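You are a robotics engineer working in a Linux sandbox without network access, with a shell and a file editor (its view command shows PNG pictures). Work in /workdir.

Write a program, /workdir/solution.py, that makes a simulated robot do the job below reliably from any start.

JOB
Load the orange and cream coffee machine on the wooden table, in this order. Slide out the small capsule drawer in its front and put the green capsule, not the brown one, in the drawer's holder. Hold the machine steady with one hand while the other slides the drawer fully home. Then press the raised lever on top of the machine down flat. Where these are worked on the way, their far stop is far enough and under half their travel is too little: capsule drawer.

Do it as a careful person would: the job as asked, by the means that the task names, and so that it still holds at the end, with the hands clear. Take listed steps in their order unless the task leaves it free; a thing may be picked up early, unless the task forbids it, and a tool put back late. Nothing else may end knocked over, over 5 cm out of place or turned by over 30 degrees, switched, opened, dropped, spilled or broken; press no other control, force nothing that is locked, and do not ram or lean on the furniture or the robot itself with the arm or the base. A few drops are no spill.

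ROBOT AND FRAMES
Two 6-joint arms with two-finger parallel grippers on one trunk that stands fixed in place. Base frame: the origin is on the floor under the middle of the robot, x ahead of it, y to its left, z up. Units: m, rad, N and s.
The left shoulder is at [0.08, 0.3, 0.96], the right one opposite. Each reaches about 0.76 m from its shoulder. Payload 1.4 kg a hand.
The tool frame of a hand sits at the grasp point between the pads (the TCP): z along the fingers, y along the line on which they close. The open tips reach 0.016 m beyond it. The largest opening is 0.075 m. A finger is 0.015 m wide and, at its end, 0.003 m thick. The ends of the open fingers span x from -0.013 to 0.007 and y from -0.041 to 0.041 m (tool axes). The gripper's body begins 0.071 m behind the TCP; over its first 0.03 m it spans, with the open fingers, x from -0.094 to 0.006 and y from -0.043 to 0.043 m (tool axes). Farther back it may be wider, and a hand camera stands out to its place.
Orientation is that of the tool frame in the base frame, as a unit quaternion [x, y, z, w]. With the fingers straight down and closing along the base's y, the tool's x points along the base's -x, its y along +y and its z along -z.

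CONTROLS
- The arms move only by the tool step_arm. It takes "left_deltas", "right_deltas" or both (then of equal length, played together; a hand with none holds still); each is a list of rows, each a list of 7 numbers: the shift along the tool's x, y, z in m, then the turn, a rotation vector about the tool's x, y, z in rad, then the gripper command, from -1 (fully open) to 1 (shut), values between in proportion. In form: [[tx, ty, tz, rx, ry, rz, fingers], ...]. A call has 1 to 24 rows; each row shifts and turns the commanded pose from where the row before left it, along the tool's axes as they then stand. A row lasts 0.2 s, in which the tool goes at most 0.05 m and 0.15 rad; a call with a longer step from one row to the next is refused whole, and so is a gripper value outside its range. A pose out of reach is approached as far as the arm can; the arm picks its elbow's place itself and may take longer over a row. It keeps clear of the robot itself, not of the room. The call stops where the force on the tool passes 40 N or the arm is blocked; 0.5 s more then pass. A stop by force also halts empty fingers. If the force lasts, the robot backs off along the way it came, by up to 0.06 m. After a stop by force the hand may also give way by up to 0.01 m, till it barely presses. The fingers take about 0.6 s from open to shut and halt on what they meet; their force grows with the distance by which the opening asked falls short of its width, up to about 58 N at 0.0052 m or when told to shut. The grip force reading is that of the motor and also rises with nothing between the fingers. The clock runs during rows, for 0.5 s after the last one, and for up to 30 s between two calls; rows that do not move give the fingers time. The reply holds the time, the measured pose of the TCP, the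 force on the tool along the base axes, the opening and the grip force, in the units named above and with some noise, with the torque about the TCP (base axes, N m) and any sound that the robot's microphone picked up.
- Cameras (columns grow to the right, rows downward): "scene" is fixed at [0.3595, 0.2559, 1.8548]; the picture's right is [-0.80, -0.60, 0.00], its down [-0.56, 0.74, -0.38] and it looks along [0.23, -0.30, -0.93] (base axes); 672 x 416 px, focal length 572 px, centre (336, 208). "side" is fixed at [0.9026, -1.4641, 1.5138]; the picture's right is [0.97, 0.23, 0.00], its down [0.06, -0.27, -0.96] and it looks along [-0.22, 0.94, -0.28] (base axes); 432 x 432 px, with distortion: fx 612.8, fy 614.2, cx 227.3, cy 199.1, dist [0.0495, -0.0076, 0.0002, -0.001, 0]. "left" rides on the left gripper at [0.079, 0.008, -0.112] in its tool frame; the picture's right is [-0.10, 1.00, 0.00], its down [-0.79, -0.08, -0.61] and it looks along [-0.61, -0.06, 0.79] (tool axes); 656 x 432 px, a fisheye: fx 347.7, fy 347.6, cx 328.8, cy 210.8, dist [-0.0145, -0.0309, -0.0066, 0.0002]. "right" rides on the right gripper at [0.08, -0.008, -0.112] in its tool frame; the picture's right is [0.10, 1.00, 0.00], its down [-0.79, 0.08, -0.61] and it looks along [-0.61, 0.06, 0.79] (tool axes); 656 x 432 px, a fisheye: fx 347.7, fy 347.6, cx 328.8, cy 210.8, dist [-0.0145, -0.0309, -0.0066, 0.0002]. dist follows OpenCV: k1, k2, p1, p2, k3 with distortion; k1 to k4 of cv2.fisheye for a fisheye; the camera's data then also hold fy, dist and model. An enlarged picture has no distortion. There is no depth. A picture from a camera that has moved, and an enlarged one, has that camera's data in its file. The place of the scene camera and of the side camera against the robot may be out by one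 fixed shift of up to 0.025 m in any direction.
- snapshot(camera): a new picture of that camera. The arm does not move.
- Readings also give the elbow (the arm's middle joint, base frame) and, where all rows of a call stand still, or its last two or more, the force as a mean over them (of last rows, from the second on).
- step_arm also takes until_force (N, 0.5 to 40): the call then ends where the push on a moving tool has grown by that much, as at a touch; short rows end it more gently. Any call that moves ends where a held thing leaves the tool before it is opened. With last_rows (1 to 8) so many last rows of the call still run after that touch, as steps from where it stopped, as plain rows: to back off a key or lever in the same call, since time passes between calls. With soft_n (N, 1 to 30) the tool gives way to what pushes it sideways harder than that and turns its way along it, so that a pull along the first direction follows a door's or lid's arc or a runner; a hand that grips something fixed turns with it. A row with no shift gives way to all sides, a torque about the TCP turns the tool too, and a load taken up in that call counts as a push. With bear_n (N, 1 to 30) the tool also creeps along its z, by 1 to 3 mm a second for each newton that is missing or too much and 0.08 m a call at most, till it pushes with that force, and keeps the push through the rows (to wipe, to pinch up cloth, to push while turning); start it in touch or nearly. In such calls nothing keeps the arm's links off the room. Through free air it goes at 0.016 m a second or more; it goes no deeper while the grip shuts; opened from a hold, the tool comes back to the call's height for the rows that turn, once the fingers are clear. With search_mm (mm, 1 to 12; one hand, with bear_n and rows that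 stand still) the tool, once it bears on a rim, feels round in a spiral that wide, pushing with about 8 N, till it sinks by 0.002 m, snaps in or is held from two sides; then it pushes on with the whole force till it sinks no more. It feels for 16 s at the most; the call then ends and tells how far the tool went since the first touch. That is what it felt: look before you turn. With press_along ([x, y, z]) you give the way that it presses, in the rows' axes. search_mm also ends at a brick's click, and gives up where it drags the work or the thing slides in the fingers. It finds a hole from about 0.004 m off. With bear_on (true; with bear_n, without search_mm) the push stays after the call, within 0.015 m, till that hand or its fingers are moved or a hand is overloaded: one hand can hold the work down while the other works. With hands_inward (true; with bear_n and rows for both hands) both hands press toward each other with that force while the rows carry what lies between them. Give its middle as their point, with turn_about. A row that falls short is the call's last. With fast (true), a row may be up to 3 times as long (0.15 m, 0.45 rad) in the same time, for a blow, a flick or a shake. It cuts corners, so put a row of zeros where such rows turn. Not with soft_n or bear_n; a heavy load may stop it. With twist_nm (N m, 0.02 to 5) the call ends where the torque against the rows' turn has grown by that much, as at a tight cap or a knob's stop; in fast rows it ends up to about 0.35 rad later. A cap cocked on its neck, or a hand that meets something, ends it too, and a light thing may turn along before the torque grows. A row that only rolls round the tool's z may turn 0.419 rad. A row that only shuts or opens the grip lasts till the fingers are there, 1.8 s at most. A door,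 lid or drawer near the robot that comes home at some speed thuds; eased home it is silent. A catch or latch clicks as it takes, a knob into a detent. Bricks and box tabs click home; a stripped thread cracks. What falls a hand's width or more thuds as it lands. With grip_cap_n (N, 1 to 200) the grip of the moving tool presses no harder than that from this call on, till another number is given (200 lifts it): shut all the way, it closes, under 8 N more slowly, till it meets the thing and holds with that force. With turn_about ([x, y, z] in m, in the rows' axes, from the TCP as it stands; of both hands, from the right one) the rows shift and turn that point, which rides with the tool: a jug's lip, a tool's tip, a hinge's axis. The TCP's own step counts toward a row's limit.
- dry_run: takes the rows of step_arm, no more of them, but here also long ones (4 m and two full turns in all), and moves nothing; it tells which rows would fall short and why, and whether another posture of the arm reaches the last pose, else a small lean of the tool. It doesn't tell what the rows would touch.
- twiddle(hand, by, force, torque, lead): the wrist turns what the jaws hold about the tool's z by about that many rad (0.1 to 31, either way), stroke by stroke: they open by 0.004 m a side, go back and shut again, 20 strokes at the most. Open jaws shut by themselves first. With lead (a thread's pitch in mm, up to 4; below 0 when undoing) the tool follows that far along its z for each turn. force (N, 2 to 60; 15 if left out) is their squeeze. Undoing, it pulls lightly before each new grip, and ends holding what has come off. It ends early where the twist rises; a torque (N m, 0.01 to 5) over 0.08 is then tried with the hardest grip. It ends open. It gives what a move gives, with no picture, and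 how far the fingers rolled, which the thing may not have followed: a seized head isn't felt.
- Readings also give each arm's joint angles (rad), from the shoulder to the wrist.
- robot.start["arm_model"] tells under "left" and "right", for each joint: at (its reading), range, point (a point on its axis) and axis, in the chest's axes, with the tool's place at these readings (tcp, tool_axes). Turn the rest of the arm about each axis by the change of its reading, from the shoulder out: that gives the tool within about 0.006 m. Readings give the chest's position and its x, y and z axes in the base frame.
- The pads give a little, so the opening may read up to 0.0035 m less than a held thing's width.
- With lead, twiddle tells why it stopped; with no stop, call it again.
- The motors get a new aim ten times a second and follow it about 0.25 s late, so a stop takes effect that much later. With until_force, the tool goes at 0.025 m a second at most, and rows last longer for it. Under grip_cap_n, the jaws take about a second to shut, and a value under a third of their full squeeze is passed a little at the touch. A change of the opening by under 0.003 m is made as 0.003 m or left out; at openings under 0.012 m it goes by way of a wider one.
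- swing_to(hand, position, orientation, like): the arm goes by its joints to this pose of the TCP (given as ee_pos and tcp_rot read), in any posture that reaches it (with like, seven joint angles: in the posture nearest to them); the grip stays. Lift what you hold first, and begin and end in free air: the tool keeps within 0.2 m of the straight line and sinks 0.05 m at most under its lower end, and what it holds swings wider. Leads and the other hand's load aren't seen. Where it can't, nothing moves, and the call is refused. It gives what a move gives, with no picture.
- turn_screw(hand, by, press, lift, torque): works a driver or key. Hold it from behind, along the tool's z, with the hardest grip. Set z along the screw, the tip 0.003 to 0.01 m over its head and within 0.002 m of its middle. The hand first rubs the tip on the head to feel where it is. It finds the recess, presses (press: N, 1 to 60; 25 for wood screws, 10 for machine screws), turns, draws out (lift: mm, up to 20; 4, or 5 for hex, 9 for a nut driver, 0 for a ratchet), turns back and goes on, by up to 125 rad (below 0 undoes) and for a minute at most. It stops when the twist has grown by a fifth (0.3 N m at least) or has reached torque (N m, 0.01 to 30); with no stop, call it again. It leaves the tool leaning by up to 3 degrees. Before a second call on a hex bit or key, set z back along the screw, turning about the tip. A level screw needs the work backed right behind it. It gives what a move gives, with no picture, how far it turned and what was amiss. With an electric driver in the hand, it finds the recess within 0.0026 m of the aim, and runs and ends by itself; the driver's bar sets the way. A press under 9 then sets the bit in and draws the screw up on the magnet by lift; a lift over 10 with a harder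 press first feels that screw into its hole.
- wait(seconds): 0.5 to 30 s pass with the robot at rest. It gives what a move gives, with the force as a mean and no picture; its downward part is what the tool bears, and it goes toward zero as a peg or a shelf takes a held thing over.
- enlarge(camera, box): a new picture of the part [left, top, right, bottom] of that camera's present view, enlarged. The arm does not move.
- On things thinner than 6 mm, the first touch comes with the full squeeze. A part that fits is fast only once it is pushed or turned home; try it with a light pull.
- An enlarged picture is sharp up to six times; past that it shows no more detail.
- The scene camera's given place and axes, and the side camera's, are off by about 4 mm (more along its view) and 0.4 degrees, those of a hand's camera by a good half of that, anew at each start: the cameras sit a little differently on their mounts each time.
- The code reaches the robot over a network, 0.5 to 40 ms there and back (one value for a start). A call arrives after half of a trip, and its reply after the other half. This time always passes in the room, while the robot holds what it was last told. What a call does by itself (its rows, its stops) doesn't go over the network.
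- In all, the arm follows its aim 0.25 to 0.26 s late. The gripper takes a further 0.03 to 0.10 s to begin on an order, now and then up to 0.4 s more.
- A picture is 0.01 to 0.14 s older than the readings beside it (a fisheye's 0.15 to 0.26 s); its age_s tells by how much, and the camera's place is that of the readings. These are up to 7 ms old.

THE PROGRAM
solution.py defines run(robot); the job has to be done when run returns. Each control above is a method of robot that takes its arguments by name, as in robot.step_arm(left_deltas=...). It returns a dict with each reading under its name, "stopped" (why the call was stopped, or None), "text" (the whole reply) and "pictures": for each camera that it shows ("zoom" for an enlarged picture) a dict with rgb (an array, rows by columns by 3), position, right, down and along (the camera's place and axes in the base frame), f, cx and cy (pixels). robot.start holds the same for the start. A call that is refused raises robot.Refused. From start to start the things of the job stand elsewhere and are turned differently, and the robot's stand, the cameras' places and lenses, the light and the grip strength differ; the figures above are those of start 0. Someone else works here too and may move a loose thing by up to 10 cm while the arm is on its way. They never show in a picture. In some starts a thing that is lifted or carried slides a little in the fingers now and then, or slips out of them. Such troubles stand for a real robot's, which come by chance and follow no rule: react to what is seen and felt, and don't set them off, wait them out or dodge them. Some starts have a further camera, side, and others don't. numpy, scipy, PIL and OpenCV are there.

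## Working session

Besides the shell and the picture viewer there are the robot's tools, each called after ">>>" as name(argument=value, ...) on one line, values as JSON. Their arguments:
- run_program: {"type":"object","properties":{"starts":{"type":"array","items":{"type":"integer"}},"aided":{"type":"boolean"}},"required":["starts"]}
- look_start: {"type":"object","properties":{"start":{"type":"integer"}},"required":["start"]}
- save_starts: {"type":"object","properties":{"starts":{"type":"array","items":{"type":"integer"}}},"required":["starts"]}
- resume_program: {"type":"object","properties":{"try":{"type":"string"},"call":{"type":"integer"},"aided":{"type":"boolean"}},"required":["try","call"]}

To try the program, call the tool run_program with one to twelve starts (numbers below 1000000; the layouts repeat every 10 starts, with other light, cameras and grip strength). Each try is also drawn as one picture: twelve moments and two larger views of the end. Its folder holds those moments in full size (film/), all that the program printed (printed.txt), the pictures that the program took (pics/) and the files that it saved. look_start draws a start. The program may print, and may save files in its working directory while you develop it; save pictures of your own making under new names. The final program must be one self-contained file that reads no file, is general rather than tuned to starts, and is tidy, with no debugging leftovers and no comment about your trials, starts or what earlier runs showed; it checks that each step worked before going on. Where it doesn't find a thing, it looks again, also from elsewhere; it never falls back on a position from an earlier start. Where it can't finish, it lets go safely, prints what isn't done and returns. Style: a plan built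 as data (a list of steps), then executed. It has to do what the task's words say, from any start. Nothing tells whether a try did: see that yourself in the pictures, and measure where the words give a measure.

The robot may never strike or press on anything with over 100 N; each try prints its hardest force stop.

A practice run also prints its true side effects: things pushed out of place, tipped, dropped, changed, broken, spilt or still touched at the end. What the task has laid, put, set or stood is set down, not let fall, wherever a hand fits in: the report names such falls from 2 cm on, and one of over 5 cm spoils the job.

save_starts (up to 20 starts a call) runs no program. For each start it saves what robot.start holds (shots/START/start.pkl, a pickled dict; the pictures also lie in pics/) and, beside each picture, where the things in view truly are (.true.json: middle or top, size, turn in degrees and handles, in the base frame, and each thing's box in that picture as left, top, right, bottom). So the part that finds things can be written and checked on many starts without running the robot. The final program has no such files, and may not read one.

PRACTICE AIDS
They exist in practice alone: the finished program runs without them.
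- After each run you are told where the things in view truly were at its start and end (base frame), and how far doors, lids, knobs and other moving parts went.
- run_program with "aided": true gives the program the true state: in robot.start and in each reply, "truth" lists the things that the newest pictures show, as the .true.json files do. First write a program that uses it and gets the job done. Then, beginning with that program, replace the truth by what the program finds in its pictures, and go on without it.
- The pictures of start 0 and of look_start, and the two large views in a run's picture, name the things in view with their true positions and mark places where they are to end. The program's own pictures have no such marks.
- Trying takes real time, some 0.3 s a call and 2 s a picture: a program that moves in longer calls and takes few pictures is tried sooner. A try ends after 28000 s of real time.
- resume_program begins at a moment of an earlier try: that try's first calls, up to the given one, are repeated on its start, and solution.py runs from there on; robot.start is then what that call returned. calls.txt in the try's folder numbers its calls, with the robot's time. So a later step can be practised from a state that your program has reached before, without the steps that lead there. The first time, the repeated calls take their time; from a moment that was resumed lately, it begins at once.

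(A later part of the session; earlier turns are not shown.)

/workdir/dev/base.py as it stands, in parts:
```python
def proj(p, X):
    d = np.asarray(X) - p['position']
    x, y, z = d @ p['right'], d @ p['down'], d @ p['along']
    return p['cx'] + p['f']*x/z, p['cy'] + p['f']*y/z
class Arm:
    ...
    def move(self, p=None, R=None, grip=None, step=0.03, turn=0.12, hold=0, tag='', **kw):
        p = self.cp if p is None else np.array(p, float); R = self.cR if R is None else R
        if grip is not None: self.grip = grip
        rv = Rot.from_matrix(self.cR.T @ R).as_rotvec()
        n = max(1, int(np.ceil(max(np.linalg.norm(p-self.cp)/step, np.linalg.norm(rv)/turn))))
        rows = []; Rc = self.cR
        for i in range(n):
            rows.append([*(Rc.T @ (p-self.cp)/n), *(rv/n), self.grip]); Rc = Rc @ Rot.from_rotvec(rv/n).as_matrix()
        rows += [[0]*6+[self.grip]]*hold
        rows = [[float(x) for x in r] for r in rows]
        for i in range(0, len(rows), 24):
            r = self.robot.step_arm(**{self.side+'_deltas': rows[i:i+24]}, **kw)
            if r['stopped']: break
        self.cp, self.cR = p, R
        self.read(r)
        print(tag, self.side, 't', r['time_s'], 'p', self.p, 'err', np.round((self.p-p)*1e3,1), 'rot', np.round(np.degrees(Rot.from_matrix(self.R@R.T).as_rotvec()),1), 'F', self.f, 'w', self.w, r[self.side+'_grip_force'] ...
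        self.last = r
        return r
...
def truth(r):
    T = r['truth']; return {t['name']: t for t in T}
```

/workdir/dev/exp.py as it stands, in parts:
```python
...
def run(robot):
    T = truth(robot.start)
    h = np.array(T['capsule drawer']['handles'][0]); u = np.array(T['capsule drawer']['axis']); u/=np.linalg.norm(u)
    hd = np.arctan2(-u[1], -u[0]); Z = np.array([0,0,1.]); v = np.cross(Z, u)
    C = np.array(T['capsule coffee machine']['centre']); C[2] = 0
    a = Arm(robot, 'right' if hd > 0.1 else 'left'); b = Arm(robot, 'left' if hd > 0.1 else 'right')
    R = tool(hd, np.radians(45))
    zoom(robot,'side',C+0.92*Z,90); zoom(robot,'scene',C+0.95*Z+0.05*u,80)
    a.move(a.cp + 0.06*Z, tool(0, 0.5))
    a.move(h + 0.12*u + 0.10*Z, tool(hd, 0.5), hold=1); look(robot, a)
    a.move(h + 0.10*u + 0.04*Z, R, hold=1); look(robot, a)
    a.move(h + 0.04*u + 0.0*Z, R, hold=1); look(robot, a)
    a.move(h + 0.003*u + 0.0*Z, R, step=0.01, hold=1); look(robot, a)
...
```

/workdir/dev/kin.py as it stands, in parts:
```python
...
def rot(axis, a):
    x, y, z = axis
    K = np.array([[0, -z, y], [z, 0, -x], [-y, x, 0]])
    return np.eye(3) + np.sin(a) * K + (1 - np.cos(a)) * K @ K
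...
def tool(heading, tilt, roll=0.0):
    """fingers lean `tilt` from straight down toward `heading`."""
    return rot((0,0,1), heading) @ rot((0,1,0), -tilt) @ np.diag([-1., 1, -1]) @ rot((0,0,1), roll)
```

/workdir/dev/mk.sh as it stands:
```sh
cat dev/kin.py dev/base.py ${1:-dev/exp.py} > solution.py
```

View /workdir/view/a.png

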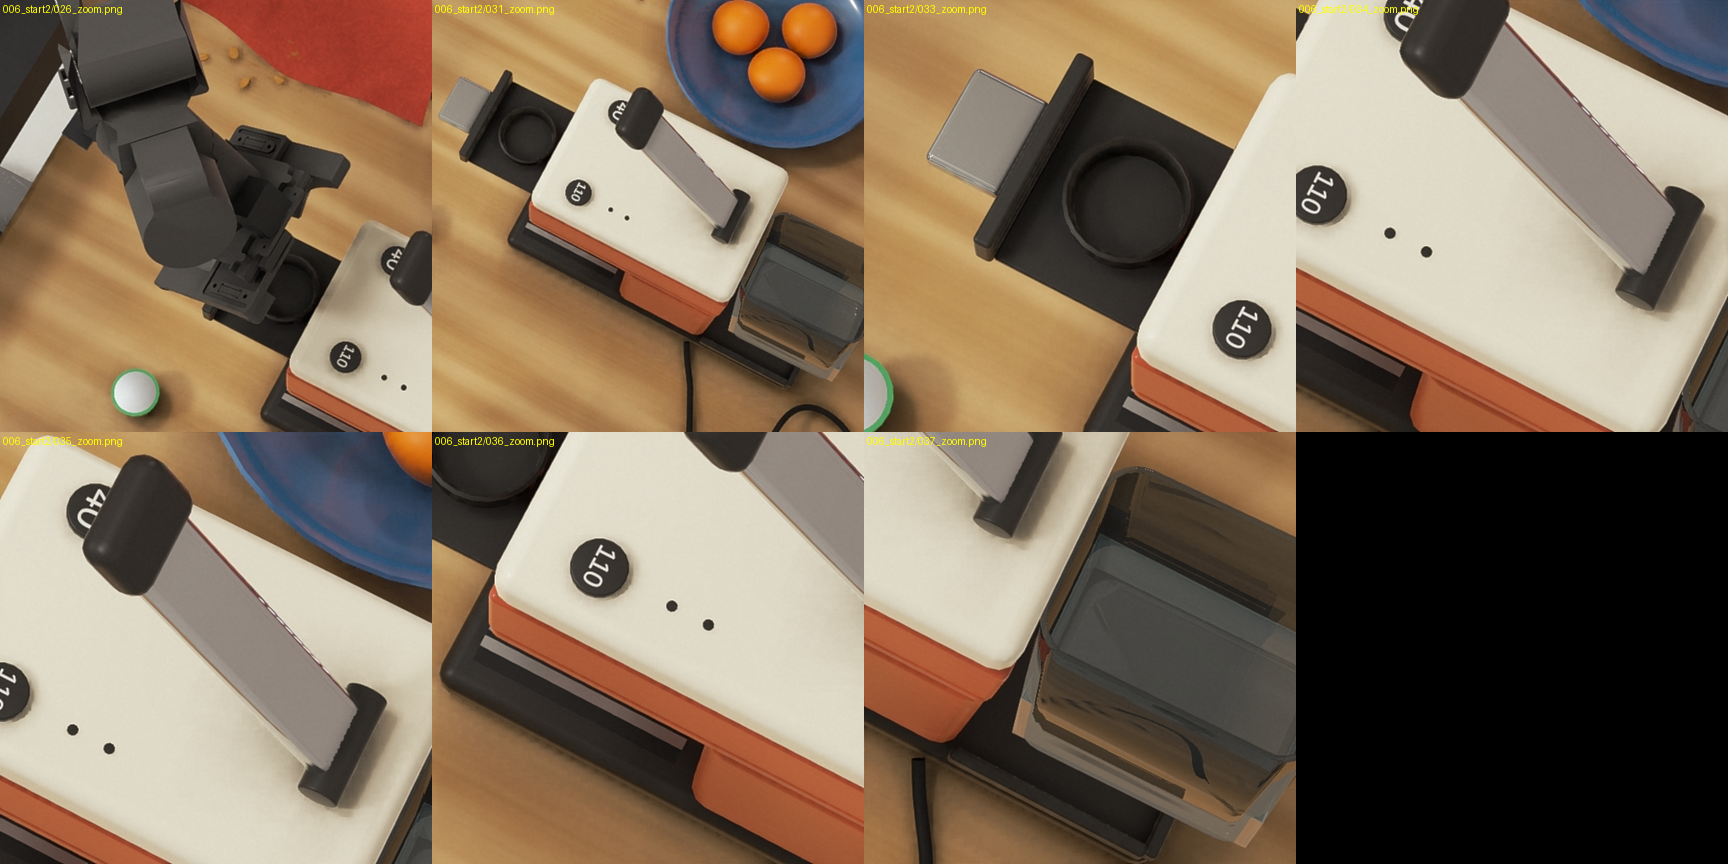

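```bash
cd /workdir; cat > dev/fit.py <<'EOF'
import sys; sys.path.insert(0,'dev')
import json, itertools, glob, re, pickle
import numpy as np, cv2
from kin import *
from PIL import Image
np.set_printoptions(precision=4, suppress=True, linewidth=200)
G0 = dict(base_f=.1525, base_b=-.14, base_w=.065, base_h=.022, base_r=.008,
  col_f=.03, col_b=-.05, col_w=.055, col_r=.008, col_z=.022,
  head_f=.127, head_b=-.05, head_w=.065, head_z=.150, head_r=.004, floor_z=.165, wall_in=.048,
  cap_f=.127, cap_b=-.05, cap_w=.065, cap_z=.215, cap_top=.243, cap_r=.008,
  pl_b=.134, pl_f=.142, pl_w=.046, pl_lo=.166, pl_hi=.192, pl_r=.002,
  tab_f=.174, tab_w=.022, tab_lo=.174, tab_hi=.184, tab_r=.003,
  tray_w=.042, tray_lo=.169, tray_hi=.174, ring_u=.091, ring_r=.025, ring_hi=.190,
  but_u=.092, but_v=.039, but_r=.011, but_z=.247, hinge_r=.008, hinge_w=.022,
  knob_a=.13, knob_b=.16, knob_w=.024, knob_lo=-.01, knob_hi=.01, knob_r=.006)
def box(name, mat, lo, hi, r=0.0, T=np.eye(4)):
    lo, hi = np.array(lo, float), np.array(hi, float)
    V = np.array(list(itertools.product(*zip(lo + r, hi - r))))
    return dict(name=name, mat=mat, V=V @ T[:3,:3].T + T[:3,3], r=r, lo=lo, hi=hi, T=T)
def cyl(name, mat, lo, hi, axis=2, T=np.eye(4)):
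    lo, hi = np.array(lo, float), np.array(hi, float)
    a = np.linspace(0, 2*np.pi, 24, endpoint=False)
    V = np.vstack([np.insert(np.c_[np.cos(a), np.sin(a)], axis, e, axis=1) for e in (-1, 1)]) * (hi-lo)/2 + (hi+lo)/2
    return dict(name=name, mat=mat, V=V @ T[:3,:3].T + T[:3,3], r=0.0, lo=lo, hi=hi, T=T)
def se3(R=np.eye(3), t=(0,0,0)):
    T = np.eye(4); T[:3,:3] = R; T[:3,3] = t; return T
class O: 
    def __init__(s, d): s.__dict__.update(d)
def parts(G, s=0.0, th=np.radians(54.4)):
    g = O(G); D = se3(t=(s,0,0)); L = se3(rot((0,1,0), -th), (-.028,0,.252))
    P = [box('base','dark',(g.base_b,-g.base_w,0),(g.base_f,g.base_w,g.base_h),g.base_r),
     box('column','orange',(g.col_b,-g.col_w,g.col_z),(g.col_f,g.col_w,g.head_z+.01),g.col_r),
     box('floor','orange',(g.head_b,-g.head_w,g.head_z),(g.head_f,g.head_w,g.floor_z),g.head_r),
     box('wall','orange',(g.head_b,g.wall_in,g.floor_z),(g.head_f,g.head_w,g.cap_z),g.head_r),
     box('wall','orange',(g.head_b,-g.head_w,g.floor_z),(g.head_f,-g.wall_in,g.cap_z),g.head_r),
     box('void','skip',(g.head_b+.005,-g.wall_in-.002,g.floor_z),(g.head_f-.012,g.wall_in+.002,g.cap_z)),
     box('tank','skip',(-.155,-.06,.022),(-.055,.06,.235)),
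     box('spout','skip',(.07,-.012,.13),(.1,.012,.15)),
     box('cap','cream',(g.cap_b,-g.cap_w,g.cap_z),(g.cap_f,g.cap_w,g.cap_top),g.cap_r),
     box('plate','dark',(g.pl_b,-g.pl_w,g.pl_lo),(g.pl_f,g.pl_w,g.pl_hi),g.pl_r,D),
     box('tab','steel',(g.pl_f,-g.tab_w,g.tab_lo),(g.tab_f,g.tab_w,g.tab_hi),g.tab_r,D),
     box('tray','dark',(.045,-g.tray_w,g.tray_lo),(g.pl_b,g.tray_w,g.tray_hi),0.001,D),
     cyl('ring','dark',(g.ring_u-g.ring_r,-g.ring_r,g.tray_hi),(g.ring_u+g.ring_r,g.ring_r,g.ring_hi),2,D),
     cyl('hinge','dark',(-g.hinge_r,-g.hinge_w,-g.hinge_r),(g.hinge_r,g.hinge_w,g.hinge_r),1,L),
     box('bar','skip',(0,-.017,-.005),(g.knob_a,.017,.005),0.002,L),
     box('knob','dark',(g.knob_a,-g.knob_w,g.knob_lo),(g.knob_b,g.knob_w,g.knob_hi),g.knob_r,L)]
    for sg in (-1,1):
        P.append(cyl('button','dark',(g.but_u-g.but_r,sg*g.but_v-g.but_r,g.cap_top),(g.but_u+g.but_r,sg*g.but_v+g.but_r,g.but_z)))
    return P
class View:
    def __init__(self, pic):
        self.rgb = pic['rgb']; self.f = pic['f']; self.c = np.array([pic['cx'], pic['cy']]) - 0.5
        R = Rot.from_matrix(np.array([pic['right'], pic['down'], pic['along']]).T).as_matrix()
        self.T = se3(R, pic['position'])
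        I = cv2.GaussianBlur(self.rgb.astype(np.float32), (0,0), 0.8)
        l = np.log(I + 25)
        self.maps = np.stack([np.log(I.max(2)+25), 1.5*(l[...,0]-l[...,1]), 1.5*(l[...,2]-l[...,0]) + 0.5*l[...,1]])
        self.free = np.ones(self.rgb.shape[:2], bool)
    def px(self, X, T):
        c = (X - T[:3,3]) @ T[:3,:3]
        return self.c + self.f * c[...,:2] / np.maximum(c[...,2:], 1e-3)
    def rays(self, p, T):
        return np.c_[(p - self.c)/self.f, np.ones(len(p))] @ T[:3,:3].T
def outline(view, T, P, gap=7.0, side=3.0):
    hulls = []; S = []
    for k, p in enumerate(P):
        q = view.px(p['V'], T)
        h = cv2.convexHull(q.astype(np.float32), returnPoints=False)[:,0]
        i, j = h, np.roll(h, -1)
        N = np.cross(p['V'][i]-T[:3,3], p['V'][j]-T[:3,3]); N /= np.linalg.norm(N,axis=1)[:,None]
        N *= -np.sign(N @ (p['V'].mean(0)-T[:3,3]))[:,None]
        hulls.append(N)
        if p['mat'] == 'skip': continue
        ln = np.linalg.norm(q[j]-q[i],axis=1); cum = np.r_[0,np.cumsum(ln)]
        s = np.arange(gap/2, min(cum[-1], 6000), gap); e = np.searchsorted(cum, s)-1; t = (s-cum[e])/ln[e]
        S.append(np.c_[np.full(len(s),k), i[e], j[e], t, N[e]])
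    S = np.vstack(S)
    X = points(P, S); pix = view.px(X, T)
    n = (S[:,4:] @ T[:3,:3])[:,:2]; n /= np.linalg.norm(n,axis=1)[:,None]
    def hit(px):
        d = view.rays(px, T); best = np.full(len(d), np.inf); who = np.full(len(d), -1)
        for k, (p, N) in enumerate(zip(P, hulls)):
            o = (T[:3,3]-p['T'][:3,3]) @ p['T'][:3,:3]; dl = d @ p['T'][:3,:3] + 1e-12
            a, b = (p['lo']-o)/dl, (p['hi']-o)/dl
            t0, t1 = np.minimum(a,b).max(1), np.maximum(a,b).min(1)
            m = (t0<t1) & (t0>0) & (t0<best) & ((d@N.T).max(1)*t0 < p['r']+1e-5)
            best[m] = t0[m]; who[m] = k
        return who
    mats = np.array([p['mat'] for p in P]+['none'])
    k = S[:,0].astype(int); fg = mats[k]; bg = mats[hit(pix+side*n)]
    ok = (hit(pix-side*n)==k) & (bg!=fg) & (bg!='skip')
    ch = np.full(len(S), -1); sg = np.zeros(len(S))
    for c, s, m in ((2,1,(fg=='cream')&(bg=='none')), (0,-1,fg=='dark'), (0,1,bg=='dark'), (1,1,fg=='orange'), (1,-1,bg=='orange')):
        ch[m] = c; sg[m] = s
    H, W = view.free.shape
    ok &= (ch>=0) & (pix>4).all(1) & (pix<[W-5,H-5]).all(1)
    return S[ok], X[ok], pix[ok], n[ok], ch[ok], sg[ok]
def points(P, S):
    off = np.cumsum([0]+[len(p['V']) for p in P]); V = np.vstack([p['V'] for p in P]); r = np.array([p['r'] for p in P])
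    k = S[:,0].astype(int); t = S[:,3:4]
    return V[off[k]+S[:,1].astype(int)]*(1-t) + V[off[k]+S[:,2].astype(int)]*t + r[k,None]*S[:,4:]
def load(f):
    d = json.load(open(f.replace('.png','.json'))); d['rgb'] = np.array(Image.open(f).convert('RGB')); return d
def machine_T(start):
    t = {x['name']:x for x in json.load(open(f'shots/{start%10}/pics/000_scene.true.json'))['things']}
    C = np.array(t['capsule coffee machine']['centre']); h = np.array(t['capsule drawer']['handles'][0]); pv = np.array(t['piercing lever']['pivot'])
    yaw = np.arctan2(*(h-pv)[1::-1])
    return se3(rot((0,0,1),yaw), (C[0],C[1],0.75))
def draw(view, pix, n=None, w=None, found=None):
    im = view.rgb.copy()
    im[~view.free] = (im[~view.free]*0.6+[0,0,90]).astype(np.uint8)
    for i, p in enumerate(pix):
        cv2.circle(im, tuple(int(x) for x in p*16), 20, (0,255,0) if w is None or w[i]>0.3 else (0,120,255), -1, cv2.LINE_AA, 4)
    return im
def sheet(ims, cols, out, scale=1):
    W = max(i.shape[1] for i in ims); H = max(i.shape[0] for i in ims)
    m = Image.new('RGB',(W*cols,H*((len(ims)+cols-1)//cols)))
    for k, im in enumerate(ims): m.paste(Image.fromarray(im),((k%cols)*W,(k//cols)*H))
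    if scale != 1: m = m.resize((int(m.width*scale), int(m.height*scale)), Image.LANCZOS)
    m.save(out)
def sample(view, ch, p):
    from scipy.ndimage import map_coordinates
    c = np.broadcast_to(ch.reshape((-1,)+(1,)*(p.ndim-2)), p.shape[:-1])
    return map_coordinates(view.maps, [c, p[...,1], p[...,0]], order=1, mode='nearest')
def coarse(view, T, P, reach=100, step=4):
    S, X, pix, n, ch, sg = outline(view, T, P, 10)
    sm = np.stack([cv2.GaussianBlur(m,(0,0),2.5) for m in view.maps]); H, W = view.free.shape
    g = np.arange(-reach, reach+1, step); D = np.stack(np.meshgrid(g,g),-1).reshape(-1,2)
    def at(p):
        p = np.rint(p).astype(int)[:,None]+D; x = np.clip(p[...,0],0,W-1); y = np.clip(p[...,1],0,H-1)
        return sm[ch[:,None],y,x], view.free[y,x]
    a, fa = at(pix-6*n); b, fb = at(pix+6*n)
    sc = (np.clip(sg[:,None]*(a-b),-.5,.5)*(fa&fb)).sum(0)
    d = D[sc.argmax()]
    m = pix.mean(0); r0, r1 = view.rays(np.array([m, m+d]), np.eye(4))
    return T @ se3(Rot.align_vectors([r0],[r1])[0].as_matrix())
def edges(view, pix, n, ch, sg, reach):
    o = np.arange(-reach-2, reach+2.1, 1.0)
    p = pix[:,None] + o[None,:,None]*n[:,None]
    v = sample(view, ch, p) * sg[:,None]
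    g = (v[:,:-2]-v[:,2:]); o = o[1:-1]
    k = (g*np.exp(-0.5*(o/reach)**2))[:,1:-1].argmax(1)+1; i = np.arange(len(k))
    a, b, c = g[i,k-1], g[i,k], g[i,k+1]
    d = o[k] + np.clip(0.5*(a-c)/np.minimum(a-2*b+c,-1e-6), -1, 1)
    e = pix + d[:,None]*n; H, W = view.free.shape
    fr = view.free[np.clip(e[:,1].astype(int),0,H-1), np.clip(e[:,0].astype(int),0,W-1)]
    return d, np.clip((b-0.08)/0.15, 0, 1)*fr*(b>=a)*(b>=c)
def bump(T, x):
    return se3(Rot.from_rotvec(x[3:6]).as_matrix() @ T[:3,:3], T[:3,3]+x[:3])
def refine(view, T, P, sig=(0.02,0.1), sched=(20,14,10,7,5,4,3)):
    T0 = T
    for reach in sched:
        S, X, pix, n, ch, sg = outline(view, T, P)
        d, w0 = edges(view, pix, n, ch, sg, reach)
        J = np.stack([((view.px(X, bump(T, e*1e-5))-pix)*n).sum(1)/1e-5 for e in np.eye(6)], 1)
        x0 = np.r_[T[:3,3]-T0[:3,3], Rot.from_matrix(T[:3,:3]@T0[:3,:3].T).as_rotvec()]
        L = np.repeat(1/np.array(sig)**2, 3)*4; x = np.zeros(6)
        for _ in range(8):
            w = w0/(1+((d-J@x)/(reach/4))**2)**2
            x = np.linalg.solve(J.T@(J*w[:,None])+np.diag(L), J.T@(w*d)-L*x0)
        T = bump(T, x)
    return T, pix+n*(J@x)[:,None], w
EOF
cat > dev/ov.py <<'EOF'
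from fit import *
ims=[]
for f,st,s in [('runs/006_start2/pics/005_zoom.png',2,0),('runs/006_start2/pics/008_zoom.png',2,0),('runs/006_start2/pics/023_zoom.png',2,.07),('runs/006_start2/pics/031_zoom.png',2,.07),('runs/002_start0/pics/006_zoom.png',0,0),('runs/005_start6/pics/015_zoom.png',6,.072)]:
    v=View(load(f)); T=np.linalg.inv(machine_T(st))@v.T; P=parts(G0,s)
    T=coarse(v,T,P)
    print(f, v.f, v.c)
    ims.append(draw(v,outline(v,T,P)[2]))
sheet(ims,3,'view/a.png')
EOF
cd /workdir; time python3 dev/ov.py
```

```text
runs/006_start2/pics/005_zoom.png 408.6 [329.3 352.3]
runs/006_start2/pics/008_zoom.png 408.6 [329.3 352.3]
runs/006_start2/pics/023_zoom.png 408.6 [329.3 352.3]
runs/006_start2/pics/031_zoom.png 1473.3 [103.3  57.9]
runs/002_start0/pics/006_zoom.png 1205.5 [121.8  65.3]
runs/005_start6/pics/015_zoom.png 2136.1 [ 362.9 -193.1]
real	0m2.852s
user	0m2.407s
sys	0m0.278s
```

View /workdir/view/a.png

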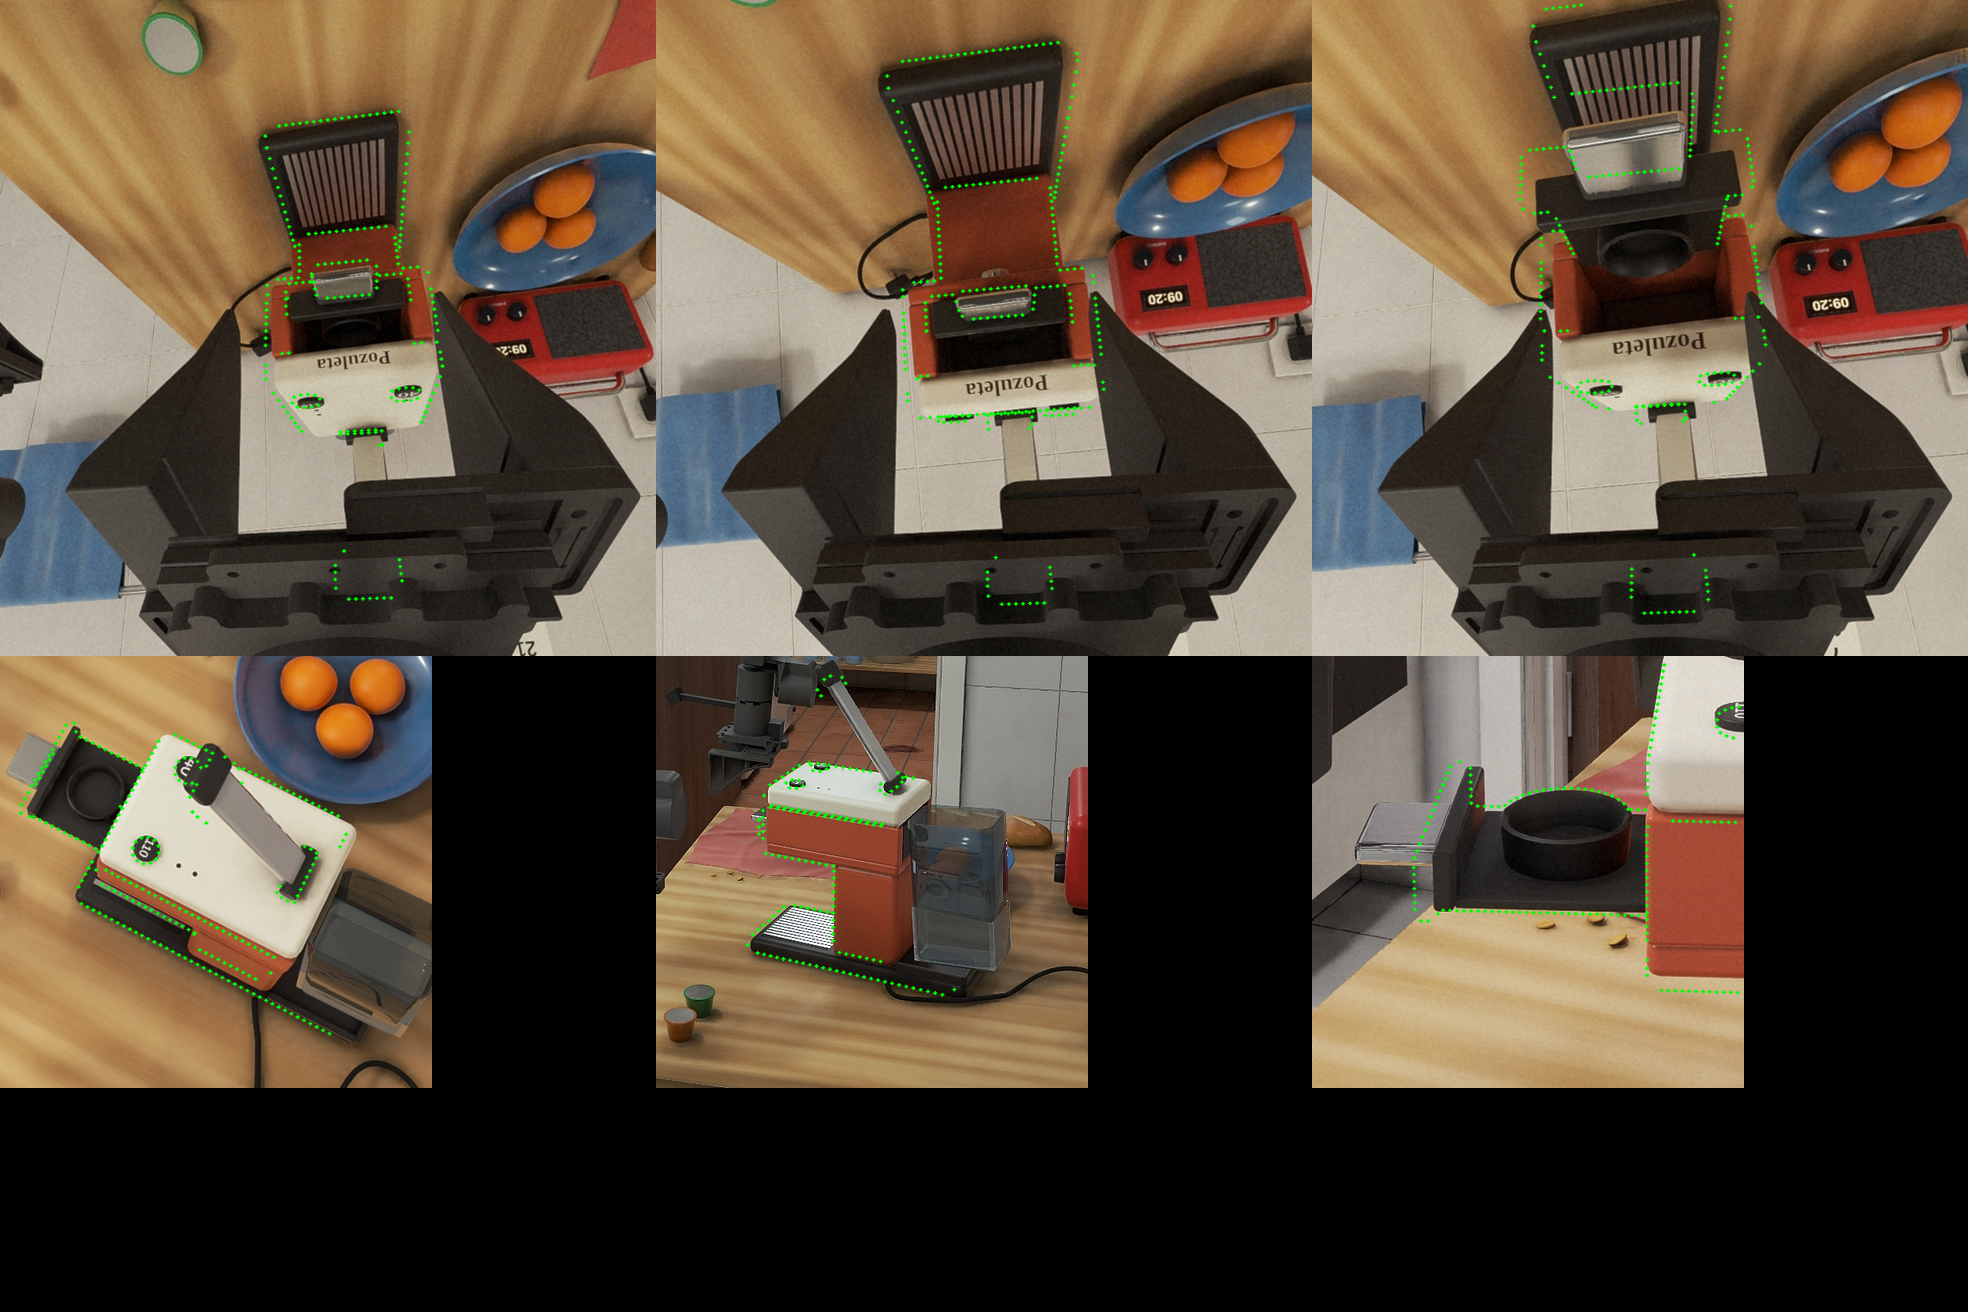

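```bash
cd /workdir; cat >> dev/fit.py <<'EOF'
def hand_hulls(w):
    out = [np.array(list(itertools.product((-.094,.014),(-.055,.055),(-.10,-.060))))]
    for s in (-1,1):
        out.append(np.array([(.004,0,.016),(-.010,0,.016),(.004,.004,.016),(.006,0,-.062),(.006,.040,-.062),(.006,.040,-.075),(-.094,0,-.065),(-.094,.02,-.065),(.006,.026,-.035)])*[1,s,1]+[0,s*w/2,0])
    return out
CAM = {'left': se3(Rot.from_matrix(np.array([[-.10,1,0],[-.79,-.08,-.61],[-.61,-.06,.79]]).T).as_matrix(),(.079,.008,-.112)),
       'right': se3(Rot.from_matrix(np.array([[.10,1,0],[-.79,.08,-.61],[-.61,.06,.79]]).T).as_matrix(),(.080,-.008,-.112))}
def mask_hand(view, side, w):
    m = np.zeros(view.free.shape, np.uint8)
    for V in hand_hulls(w):
        cv2.fillConvexPoly(m, cv2.convexHull(view.px(V, CAM[side]).astype(np.int32)), 1)
    k = int(view.f*0.02)*2+1
    view.free = cv2.dilate(m, cv2.getStructuringElement(cv2.MORPH_ELLIPSE,(k,k))) == 0
EOF
cat > dev/bundle.py <<'EOF'
from fit import *
acc={}
for st in range(10):
    Ti=np.linalg.inv(machine_T(st))
    for x in json.load(open(f'shots/{st}/pics/000_scene.true.json'))['things']:
        for k in ('centre','top','pivot','handles'):
            if k in x and any(n in x['name'] for n in ('drawer','holder','lever','button')):
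                p=np.array(x[k]).reshape(-1); acc.setdefault((x['name'],k),[]).append(Ti[:3,:3]@p+Ti[:3,3])
for k,v in acc.items(): print(k,np.mean(v,0))
L=[]
def add(run,st,ids,s,hand=None,w=0.075):
    for i in ids: L.append((f'runs/{run}/pics/{i:03d}_zoom.png',st,s,hand,w))
add('002_start0',0,[1,2,3,6,7,8],0)
add('004_start1',1,[37,38],.072); add('004_start1',1,[32],.072,'right')
add('005_start6',6,[3,6,8],0,'right'); add('005_start6',6,[14],.072,'right'); add('005_start6',6,[15,16],.072)
add('006_start2',2,[1,2],0); add('006_start2',2,[5,8,10,12],0,'left'); add('006_start2',2,[21,23,25,28],.0699,'left'); add('006_start2',2,[31,32,33,34,35,36,38,39],.0699)
G=dict(G0); G.update(base_f=.1455,base_w=.06,head_w=.06,cap_w=.06,wall_in=.045,pl_b=.128,pl_f=.135,pl_w=.043,pl_lo=.17,pl_hi=.195,tab_f=.166,head_z=.155,floor_z=.167,tray_w=.04,cap_f=.124,head_f=.124)
fixed=['but_u','but_v','ring_u','wall_in','floor_z','head_r','pl_r','tab_r','knob_r','but_z']
free=[k for k in G if k not in fixed]
views=[]
for f,st,s,hand,w in L:
    v=View(load(f)); T0=np.linalg.inv(machine_T(st))@v.T
    if hand: mask_hand(v,hand,w)
    T=coarse(v,T0,parts(G,s),reach=80 if hand else 60)
    if hand: T=refine(v,T,parts(G,s),sched=(20,14,10))[0]
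    views.append([v,T0,T,s,hand])
Gp=dict(G)
for reach in (16,14,12,10,8,7,6,5,4,4,3,3):
    nv=len(views); N=6*nv+len(free); blocks=[]
    for a,(v,T0,T,s,hand) in enumerate(views):
        P=parts(G,s); S,X,pix,n,ch,sg=outline(v,T,P); d,w0=edges(v,pix,n,ch,sg,reach)
        J=np.zeros((len(d),N))
        J[:,6*a:6*a+6]=np.stack([((v.px(X,bump(T,e*1e-5))-pix)*n).sum(1)/1e-5 for e in np.eye(6)],1)
        for b,k in enumerate(free):
            G2=dict(G); G2[k]+=1e-5; J[:,6*nv+b]=((v.px(points(parts(G2,s),S),T)-pix)*n).sum(1)/1e-5
        blocks.append((J,d,w0))
    J=np.vstack([b[0] for b in blocks]); d=np.concatenate([b[1] for b in blocks]); w0=np.concatenate([b[2] for b in blocks])
    x0=np.concatenate([np.r_[T[:3,3]-T0[:3,3],Rot.from_matrix(T[:3,:3]@T0[:3,:3].T).as_rotvec()] for v,T0,T,s,h in views]+[[G[k]-Gp[k] for k in free]])
    Lm=np.concatenate([np.repeat(1/np.array((.015,.07) if h else (.012,.008))**2,3) for v,T0,T,s,h in views]+[np.full(len(free),1/.01**2)])*4
    x=np.zeros(N)
    for _ in range(8):
        w=w0/(1+((d-J@x)/(reach/3))**2)**2
        x=np.linalg.solve(J.T@(J*w[:,None])+np.diag(Lm),J.T@(w*d)-Lm*x0)
    for a,vw in enumerate(views): vw[2]=bump(vw[2],x[6*a:6*a+6])
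    for b,k in enumerate(free): G[k]+=x[6*nv+b]
    print(reach,len(d),round(w.sum()),np.sqrt((w*(d-J@x)**2).sum()/w.sum()))
print({k:round(float(v),4) for k,v in G.items()})
json.dump(G,open('dev/G.json','w'))
ims=[]
for (f,*_),(v,T0,T,s,hand) in zip(L,views):
    S,X,pix,n,ch,sg=outline(v,T,parts(G,s)); d,w=edges(v,pix,n,ch,sg,3)
    ims.append(draw(v,pix,w=w*(abs(d)<1.5)))
    if hand:
        A=T0@np.linalg.inv(CAM[hand]); B=T@np.linalg.inv(CAM[hand])
        print(f[5:],'tcp true-read mm',np.round((B[:3,3]-A[:3,3])*1e3,1),'deg',np.round(np.degrees(Rot.from_matrix(B[:3,:3]@A[:3,:3].T).as_rotvec()),1))
sheet([ims[i] for i in (8,10,23,0,6,13)],3,'view/a.png')
EOF
time python3 dev/bundle.py
```

```text
('capsule drawer', 'centre') [0.1142 0.0002 0.174 ]
('capsule drawer', 'handles') [0.1577 0.0001 0.179 ]
('capsule holder', 'top') [ 0.0907 -0.      0.174 ]
('piercing lever', 'centre') [0.0276 0.0001 0.329 ]
('piercing lever', 'pivot') [-0.0274  0.0001  0.252 ]
('piercing lever', 'handles') [0.057  0.0001 0.37  ]
('short coffee button', 'centre') [ 0.0924 -0.039   0.245 ]
('short coffee button', 'handles') [ 0.0924 -0.039   0.247 ]
('long coffee button', 'centre') [0.0926 0.0391 0.245 ]
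('long coffee button', 'handles') [0.0926 0.0391 0.247 ]
16 7043 4955 1.0238528351885143
14 6890 5318 0.8960598848707032
12 6786 5242 0.7996549933021027
10 7013 5247 0.7219566566171448
8 6840 5010 0.6096462909236964
7 7064 5023 0.5562672975169131
6 7026 4906 0.490260042101771
5 7070 4737 0.432615791946542
4 7060 4528 0.36294617012274477
4 7064 4588 0.36187374559061064
3 6947 4242 0.2849403795264184
3 6969 4297 0.2844165995111119
{'base_f': 0.1509, 'base_b': -0.1492, 'base_w': 0.0638, 'base_h': 0.0199, 'base_r': 0.0034, 'col_f': 0.0294, 'col_b': -0.0501, 'col_w': 0.0616, 'col_r': 0.0058, 'col_z': 0.0208, 'head_f': 0.1273, 'head_b': -0.05, 'head_w': 0.0628, 'head_z': 0.1501, 'head_r': 0.004, 'floor_z': 0.167, 'wall_in': 0.045, 'cap_f': 0.1274, 'cap_b': -0.0476, 'cap_w': 0.0623, 'cap_z': 0.2128, 'cap_top': 0.2434, 'cap_r': 0.01, 'pl_b': 0.1295, 'pl_f': 0.1375, 'pl_w': 0.0441, 'pl_lo': 0.1662, 'pl_hi': 0.1898, 'pl_r': 0.002, 'tab_f': 0.1717, 'tab_w': 0.0222, 'tab_lo': 0.1736, 'tab_hi': 0.1829, 'tab_r': 0.003, 'tray_w': 0.0419, 'tray_lo': 0.1668, 'tray_hi': 0.1711, 'ring_u': 0.091, 'ring_r': 0.027, 'ring_hi': 0.1868, 'but_u': 0.092, 'but_v': 0.039, 'but_r': 0.0107, 'but_z': 0.247, 'hinge_r': 0.0076, 'hinge_w': 0.0217, 'knob_a': 0.1482, 'knob_b': 0.1791, 'knob_w': 0.0198, 'knob_lo': -0.0054, 'knob_hi': 0.0103, 'knob_r': 0.006}
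004_start1/pics/032_zoom.png tcp true-read mm [ 4.7 -5.2  2.8] deg [-1.3  1.8 -2.7]
005_start6/pics/003_zoom.png tcp true-read mm [  4.1   9.9 -17.5] deg [-1.5 -4.6 -3. ]
005_start6/pics/006_zoom.png tcp true-read mm [  3.1   7.5 -15.3] deg [-1.4 -5.2 -3. ]
005_start6/pics/008_zoom.png tcp true-read mm [  2.4   6.6 -16.4] deg [-1.6 -5.2 -3.1]
005_start6/pics/014_zoom.png tcp true-read mm [  3.6   8.9 -17.8] deg [-1.3 -4.4 -3.5]
006_start2/pics/005_zoom.png tcp true-read mm [10.2  0.3 -0.1] deg [-2.1  0.8 -2. ]
006_start2/pics/008_zoom.png tcp true-read mm [ 7.6 -0.1 -1.6] deg [-2.5  0.1 -1.7]
006_start2/pics/010_zoom.png tcp true-read mm [10.   0.4  1.7] deg [-2.6 -0.4 -1.7]
006_start2/pics/012_zoom.png tcp true-read mm [ 9.4 -0.2 -0.6] deg [-2.3 -0.  -1.9]
006_start2/pics/021_zoom.png tcp true-read mm [ 8.5 -0.1 -2.6] deg [-2.7  0.8 -1.8]
006_start2/pics/023_zoom.png tcp true-read mm [ 9.9  1.8 -0.7] deg [-2.3  0.5 -1.8]
006_start2/pics/025_zoom.png tcp true-read mm [9.8 1.7 0. ] deg [-2.3  0.2 -1.9]
006_start2/pics/028_zoom.png tcp true-read mm [ 9.   0.7 -0.7] deg [-2.4  0.7 -1.9]
real	0m17.750s
user	0m20.113s
sys	0m0.425s
```

View /workdir/view/a.png

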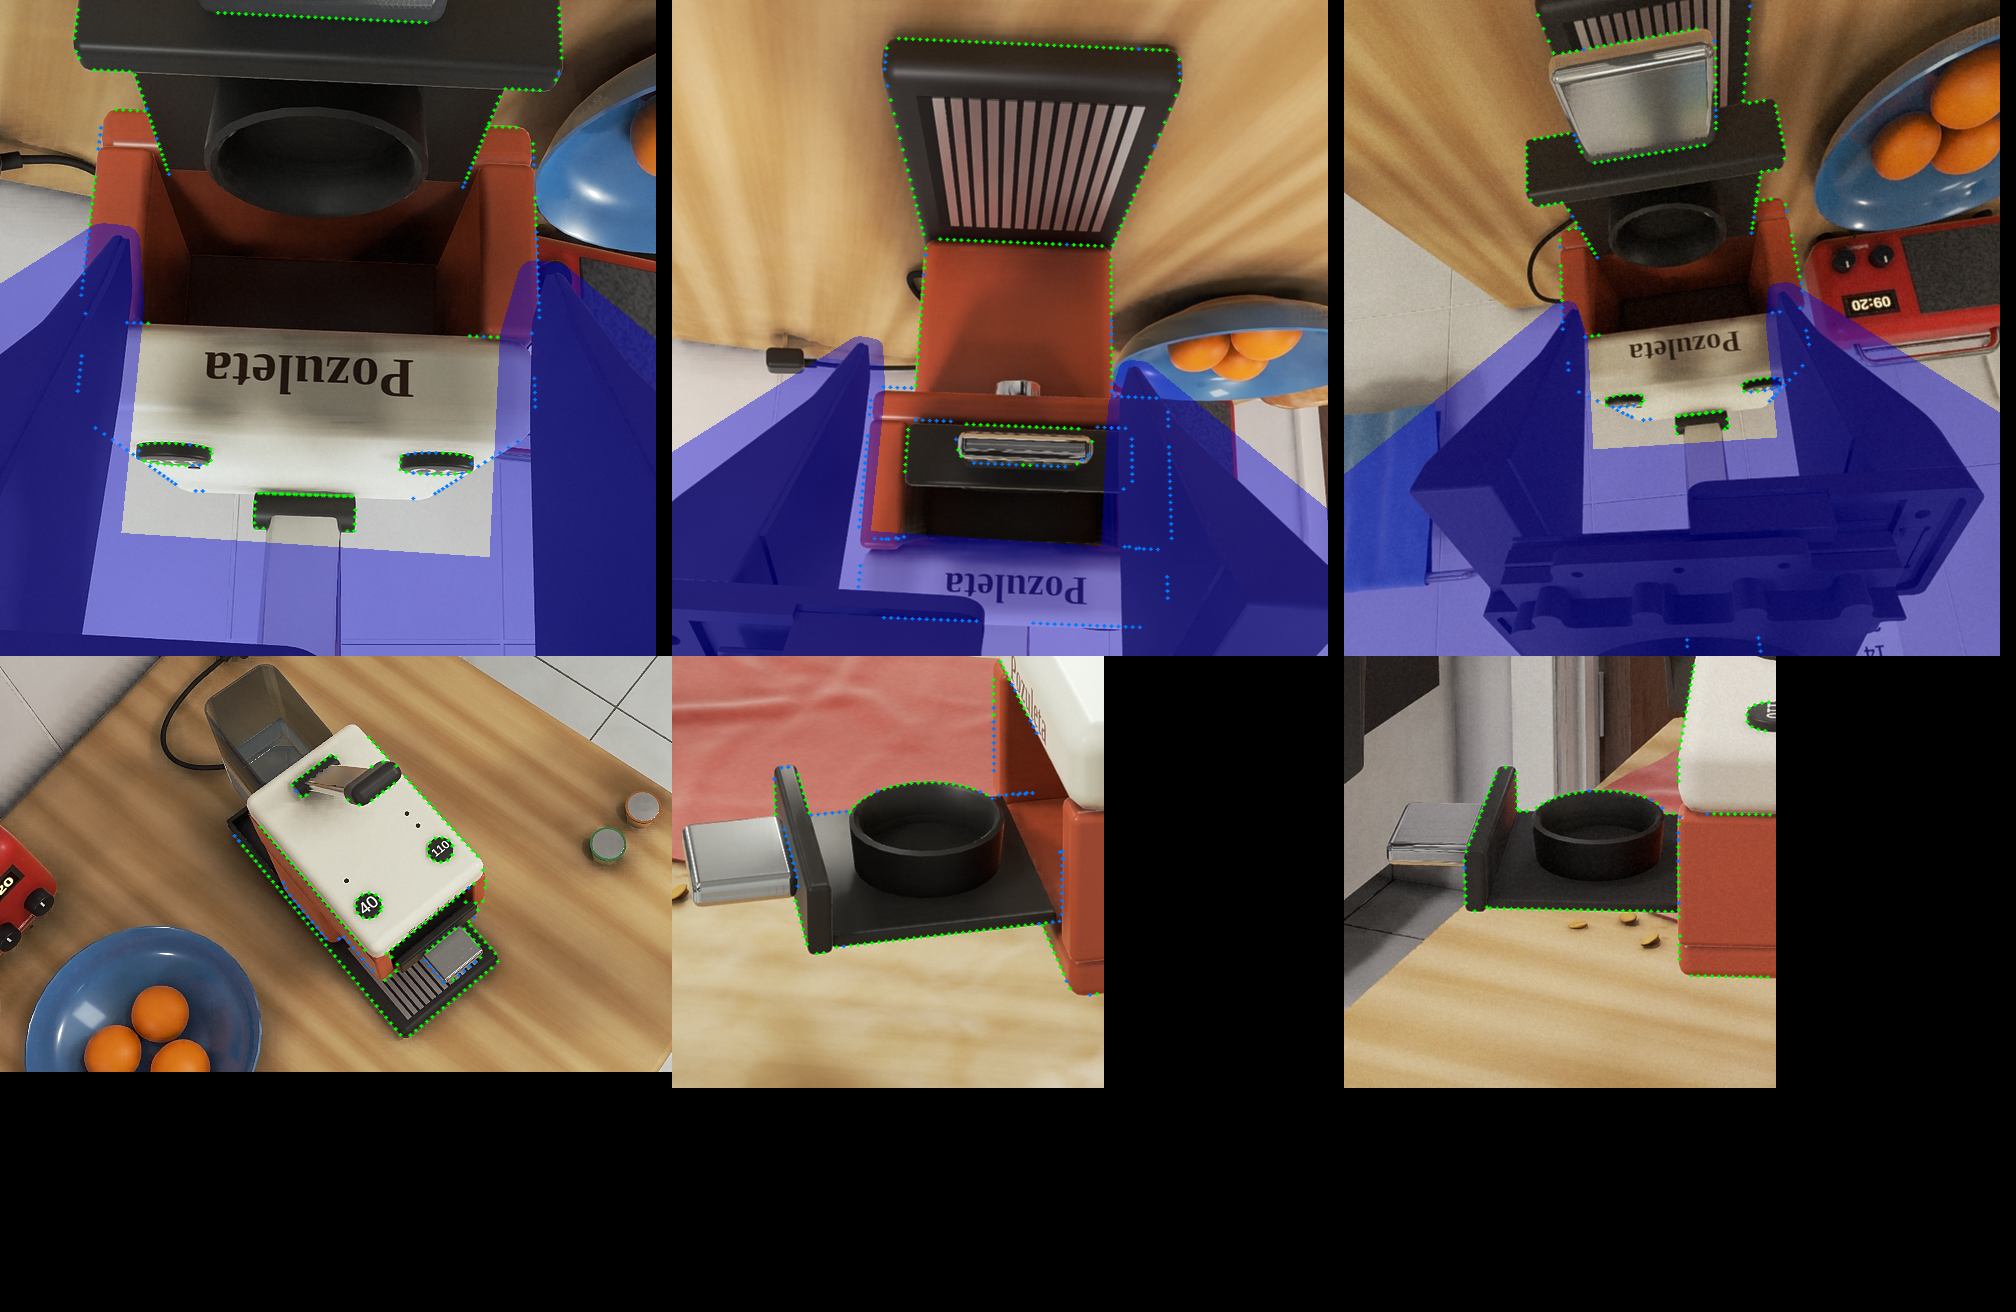

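```bash
cd /workdir; cat > dev/ov.py <<'EOF'
from fit import *
G=json.load(open('dev/G.json'))
G.update(knob_a=.13,knob_b=.16,knob_w=.024,knob_lo=-.01,knob_hi=.01)
ims=[]
for f,st,s in [('runs/002_start0/pics/003_zoom.png',0,0),('runs/002_start0/pics/008_zoom.png',0,0),('runs/006_start2/pics/035_zoom.png',2,.07)]:
    v=View(load(f)); T=np.linalg.inv(machine_T(st))@v.T; P=parts(G,s)
    T=coarse(v,T,P,60); T=refine(v,T,P,(.012,.008))[0]
    S,X,pix,*_=outline(v,T,P); print(np.bincount(S[:,0].astype(int)))
    im=draw(v,pix)
    k=[p for p in P if p['name']=='knob'][0]
    for q in v.px(k['V'],T): cv2.circle(im,tuple(int(x) for x in q),2,(255,0,255),-1)
    ims.append(im)
sheet(ims,3,'view/a.png')
EOF
python3 dev/ov.py
```

```text
[21  0  0  0  0  0  0  0 72  0  0  0  0 30  0 33  0 28]
[ 0  0  0  1  0  0  0  0 37  0  0  0  0 17  0 16 14 14]
[ 0  0 13  0  0  0  0  0 89  0  0  0  0 32  0 31 25 11]
```

View /workdir/view/a.png

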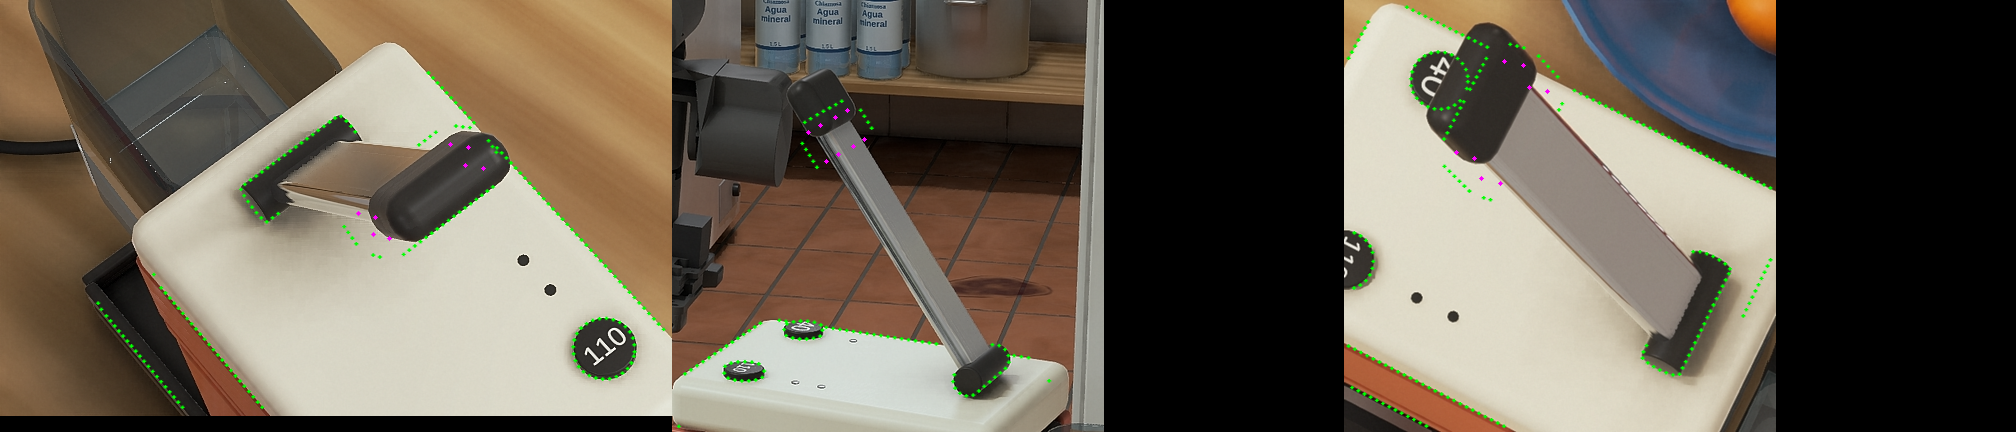

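```bash
cd /workdir; sed -i 's/        self.last = r$/        self.last = r; LOG.append((tag, self.side, self.cp.copy(), self.cR.copy(), self.p.copy(), self.R.copy(), self.q.copy(), self.f.copy(), np.array(r[self.side+"_torque"]), self.w))/; 1i LOG = []; PICS = []' dev/base.py; cat > dev/exp.py <<'EOF'
import pickle
def look(robot, a, box=(128,0,528,400)):
    r = robot.enlarge(camera=a.side, box=list(box))
    PICS.append((a.side, a.p.copy(), a.R.copy(), a.q.copy(), a.w, r['pictures']['zoom']))
def run(robot):
    T = truth(robot.start); rng = np.random.default_rng(1)
    h = np.array(T['capsule drawer']['handles'][0]); u = np.array(T['capsule drawer']['axis']); u/=np.linalg.norm(u)
    hd = np.arctan2(-u[1], -u[0]); Z = np.array([0,0,1.]); v = np.cross(Z, u)
    C = np.array(T['capsule coffee machine']['centre']); C[2] = 0
    for side, s in (('left', 1), ('right', -1)):
        a = Arm(robot, side)
        a.move(a.cp + 0.08*Z, tool(0, 0.6))
        for du, dv, dz, dh, t in ((.12,0,.10,-.3,40),(.08,0,.03,-.1,55),(.08,-.08,.05,-.6,45),(.05,-.15,.1,-.9,45),(.06,0,.2,-.2,65),(.12,0,0,-.3,75),(.14,0,-.06,-.4,45),(.14,-.1,-.06,-.4,35)):
            a.move(h + du*u + s*dv*v + dz*Z, tool(hd*0.5+s*dh, np.radians(t)), hold=1, tag='look'); look(robot, a)
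        p0 = h + 0.1*u + 0.03*Z; R0 = tool(hd*0.5-s*0.3, 0.8)
        a.move(p0, R0)
        for i in range(24):
            sc = 0.012 if i % 2 else 0.004
            a.move(p0 + rng.normal(size=3)*sc, R0 @ Rot.from_rotvec(rng.normal(size=3)*sc*3).as_matrix(), step=0.01, hold=i%3==0, tag='rand')
        a.move(np.array([0.33, 0.3*s, 0.97]), tool(0, 0.6))
    pickle.dump((LOG, PICS, robot.start['arm_model']), open('log.pkl', 'wb'))
EOF
sh dev/mk.sh
```

```text
(no output)
```

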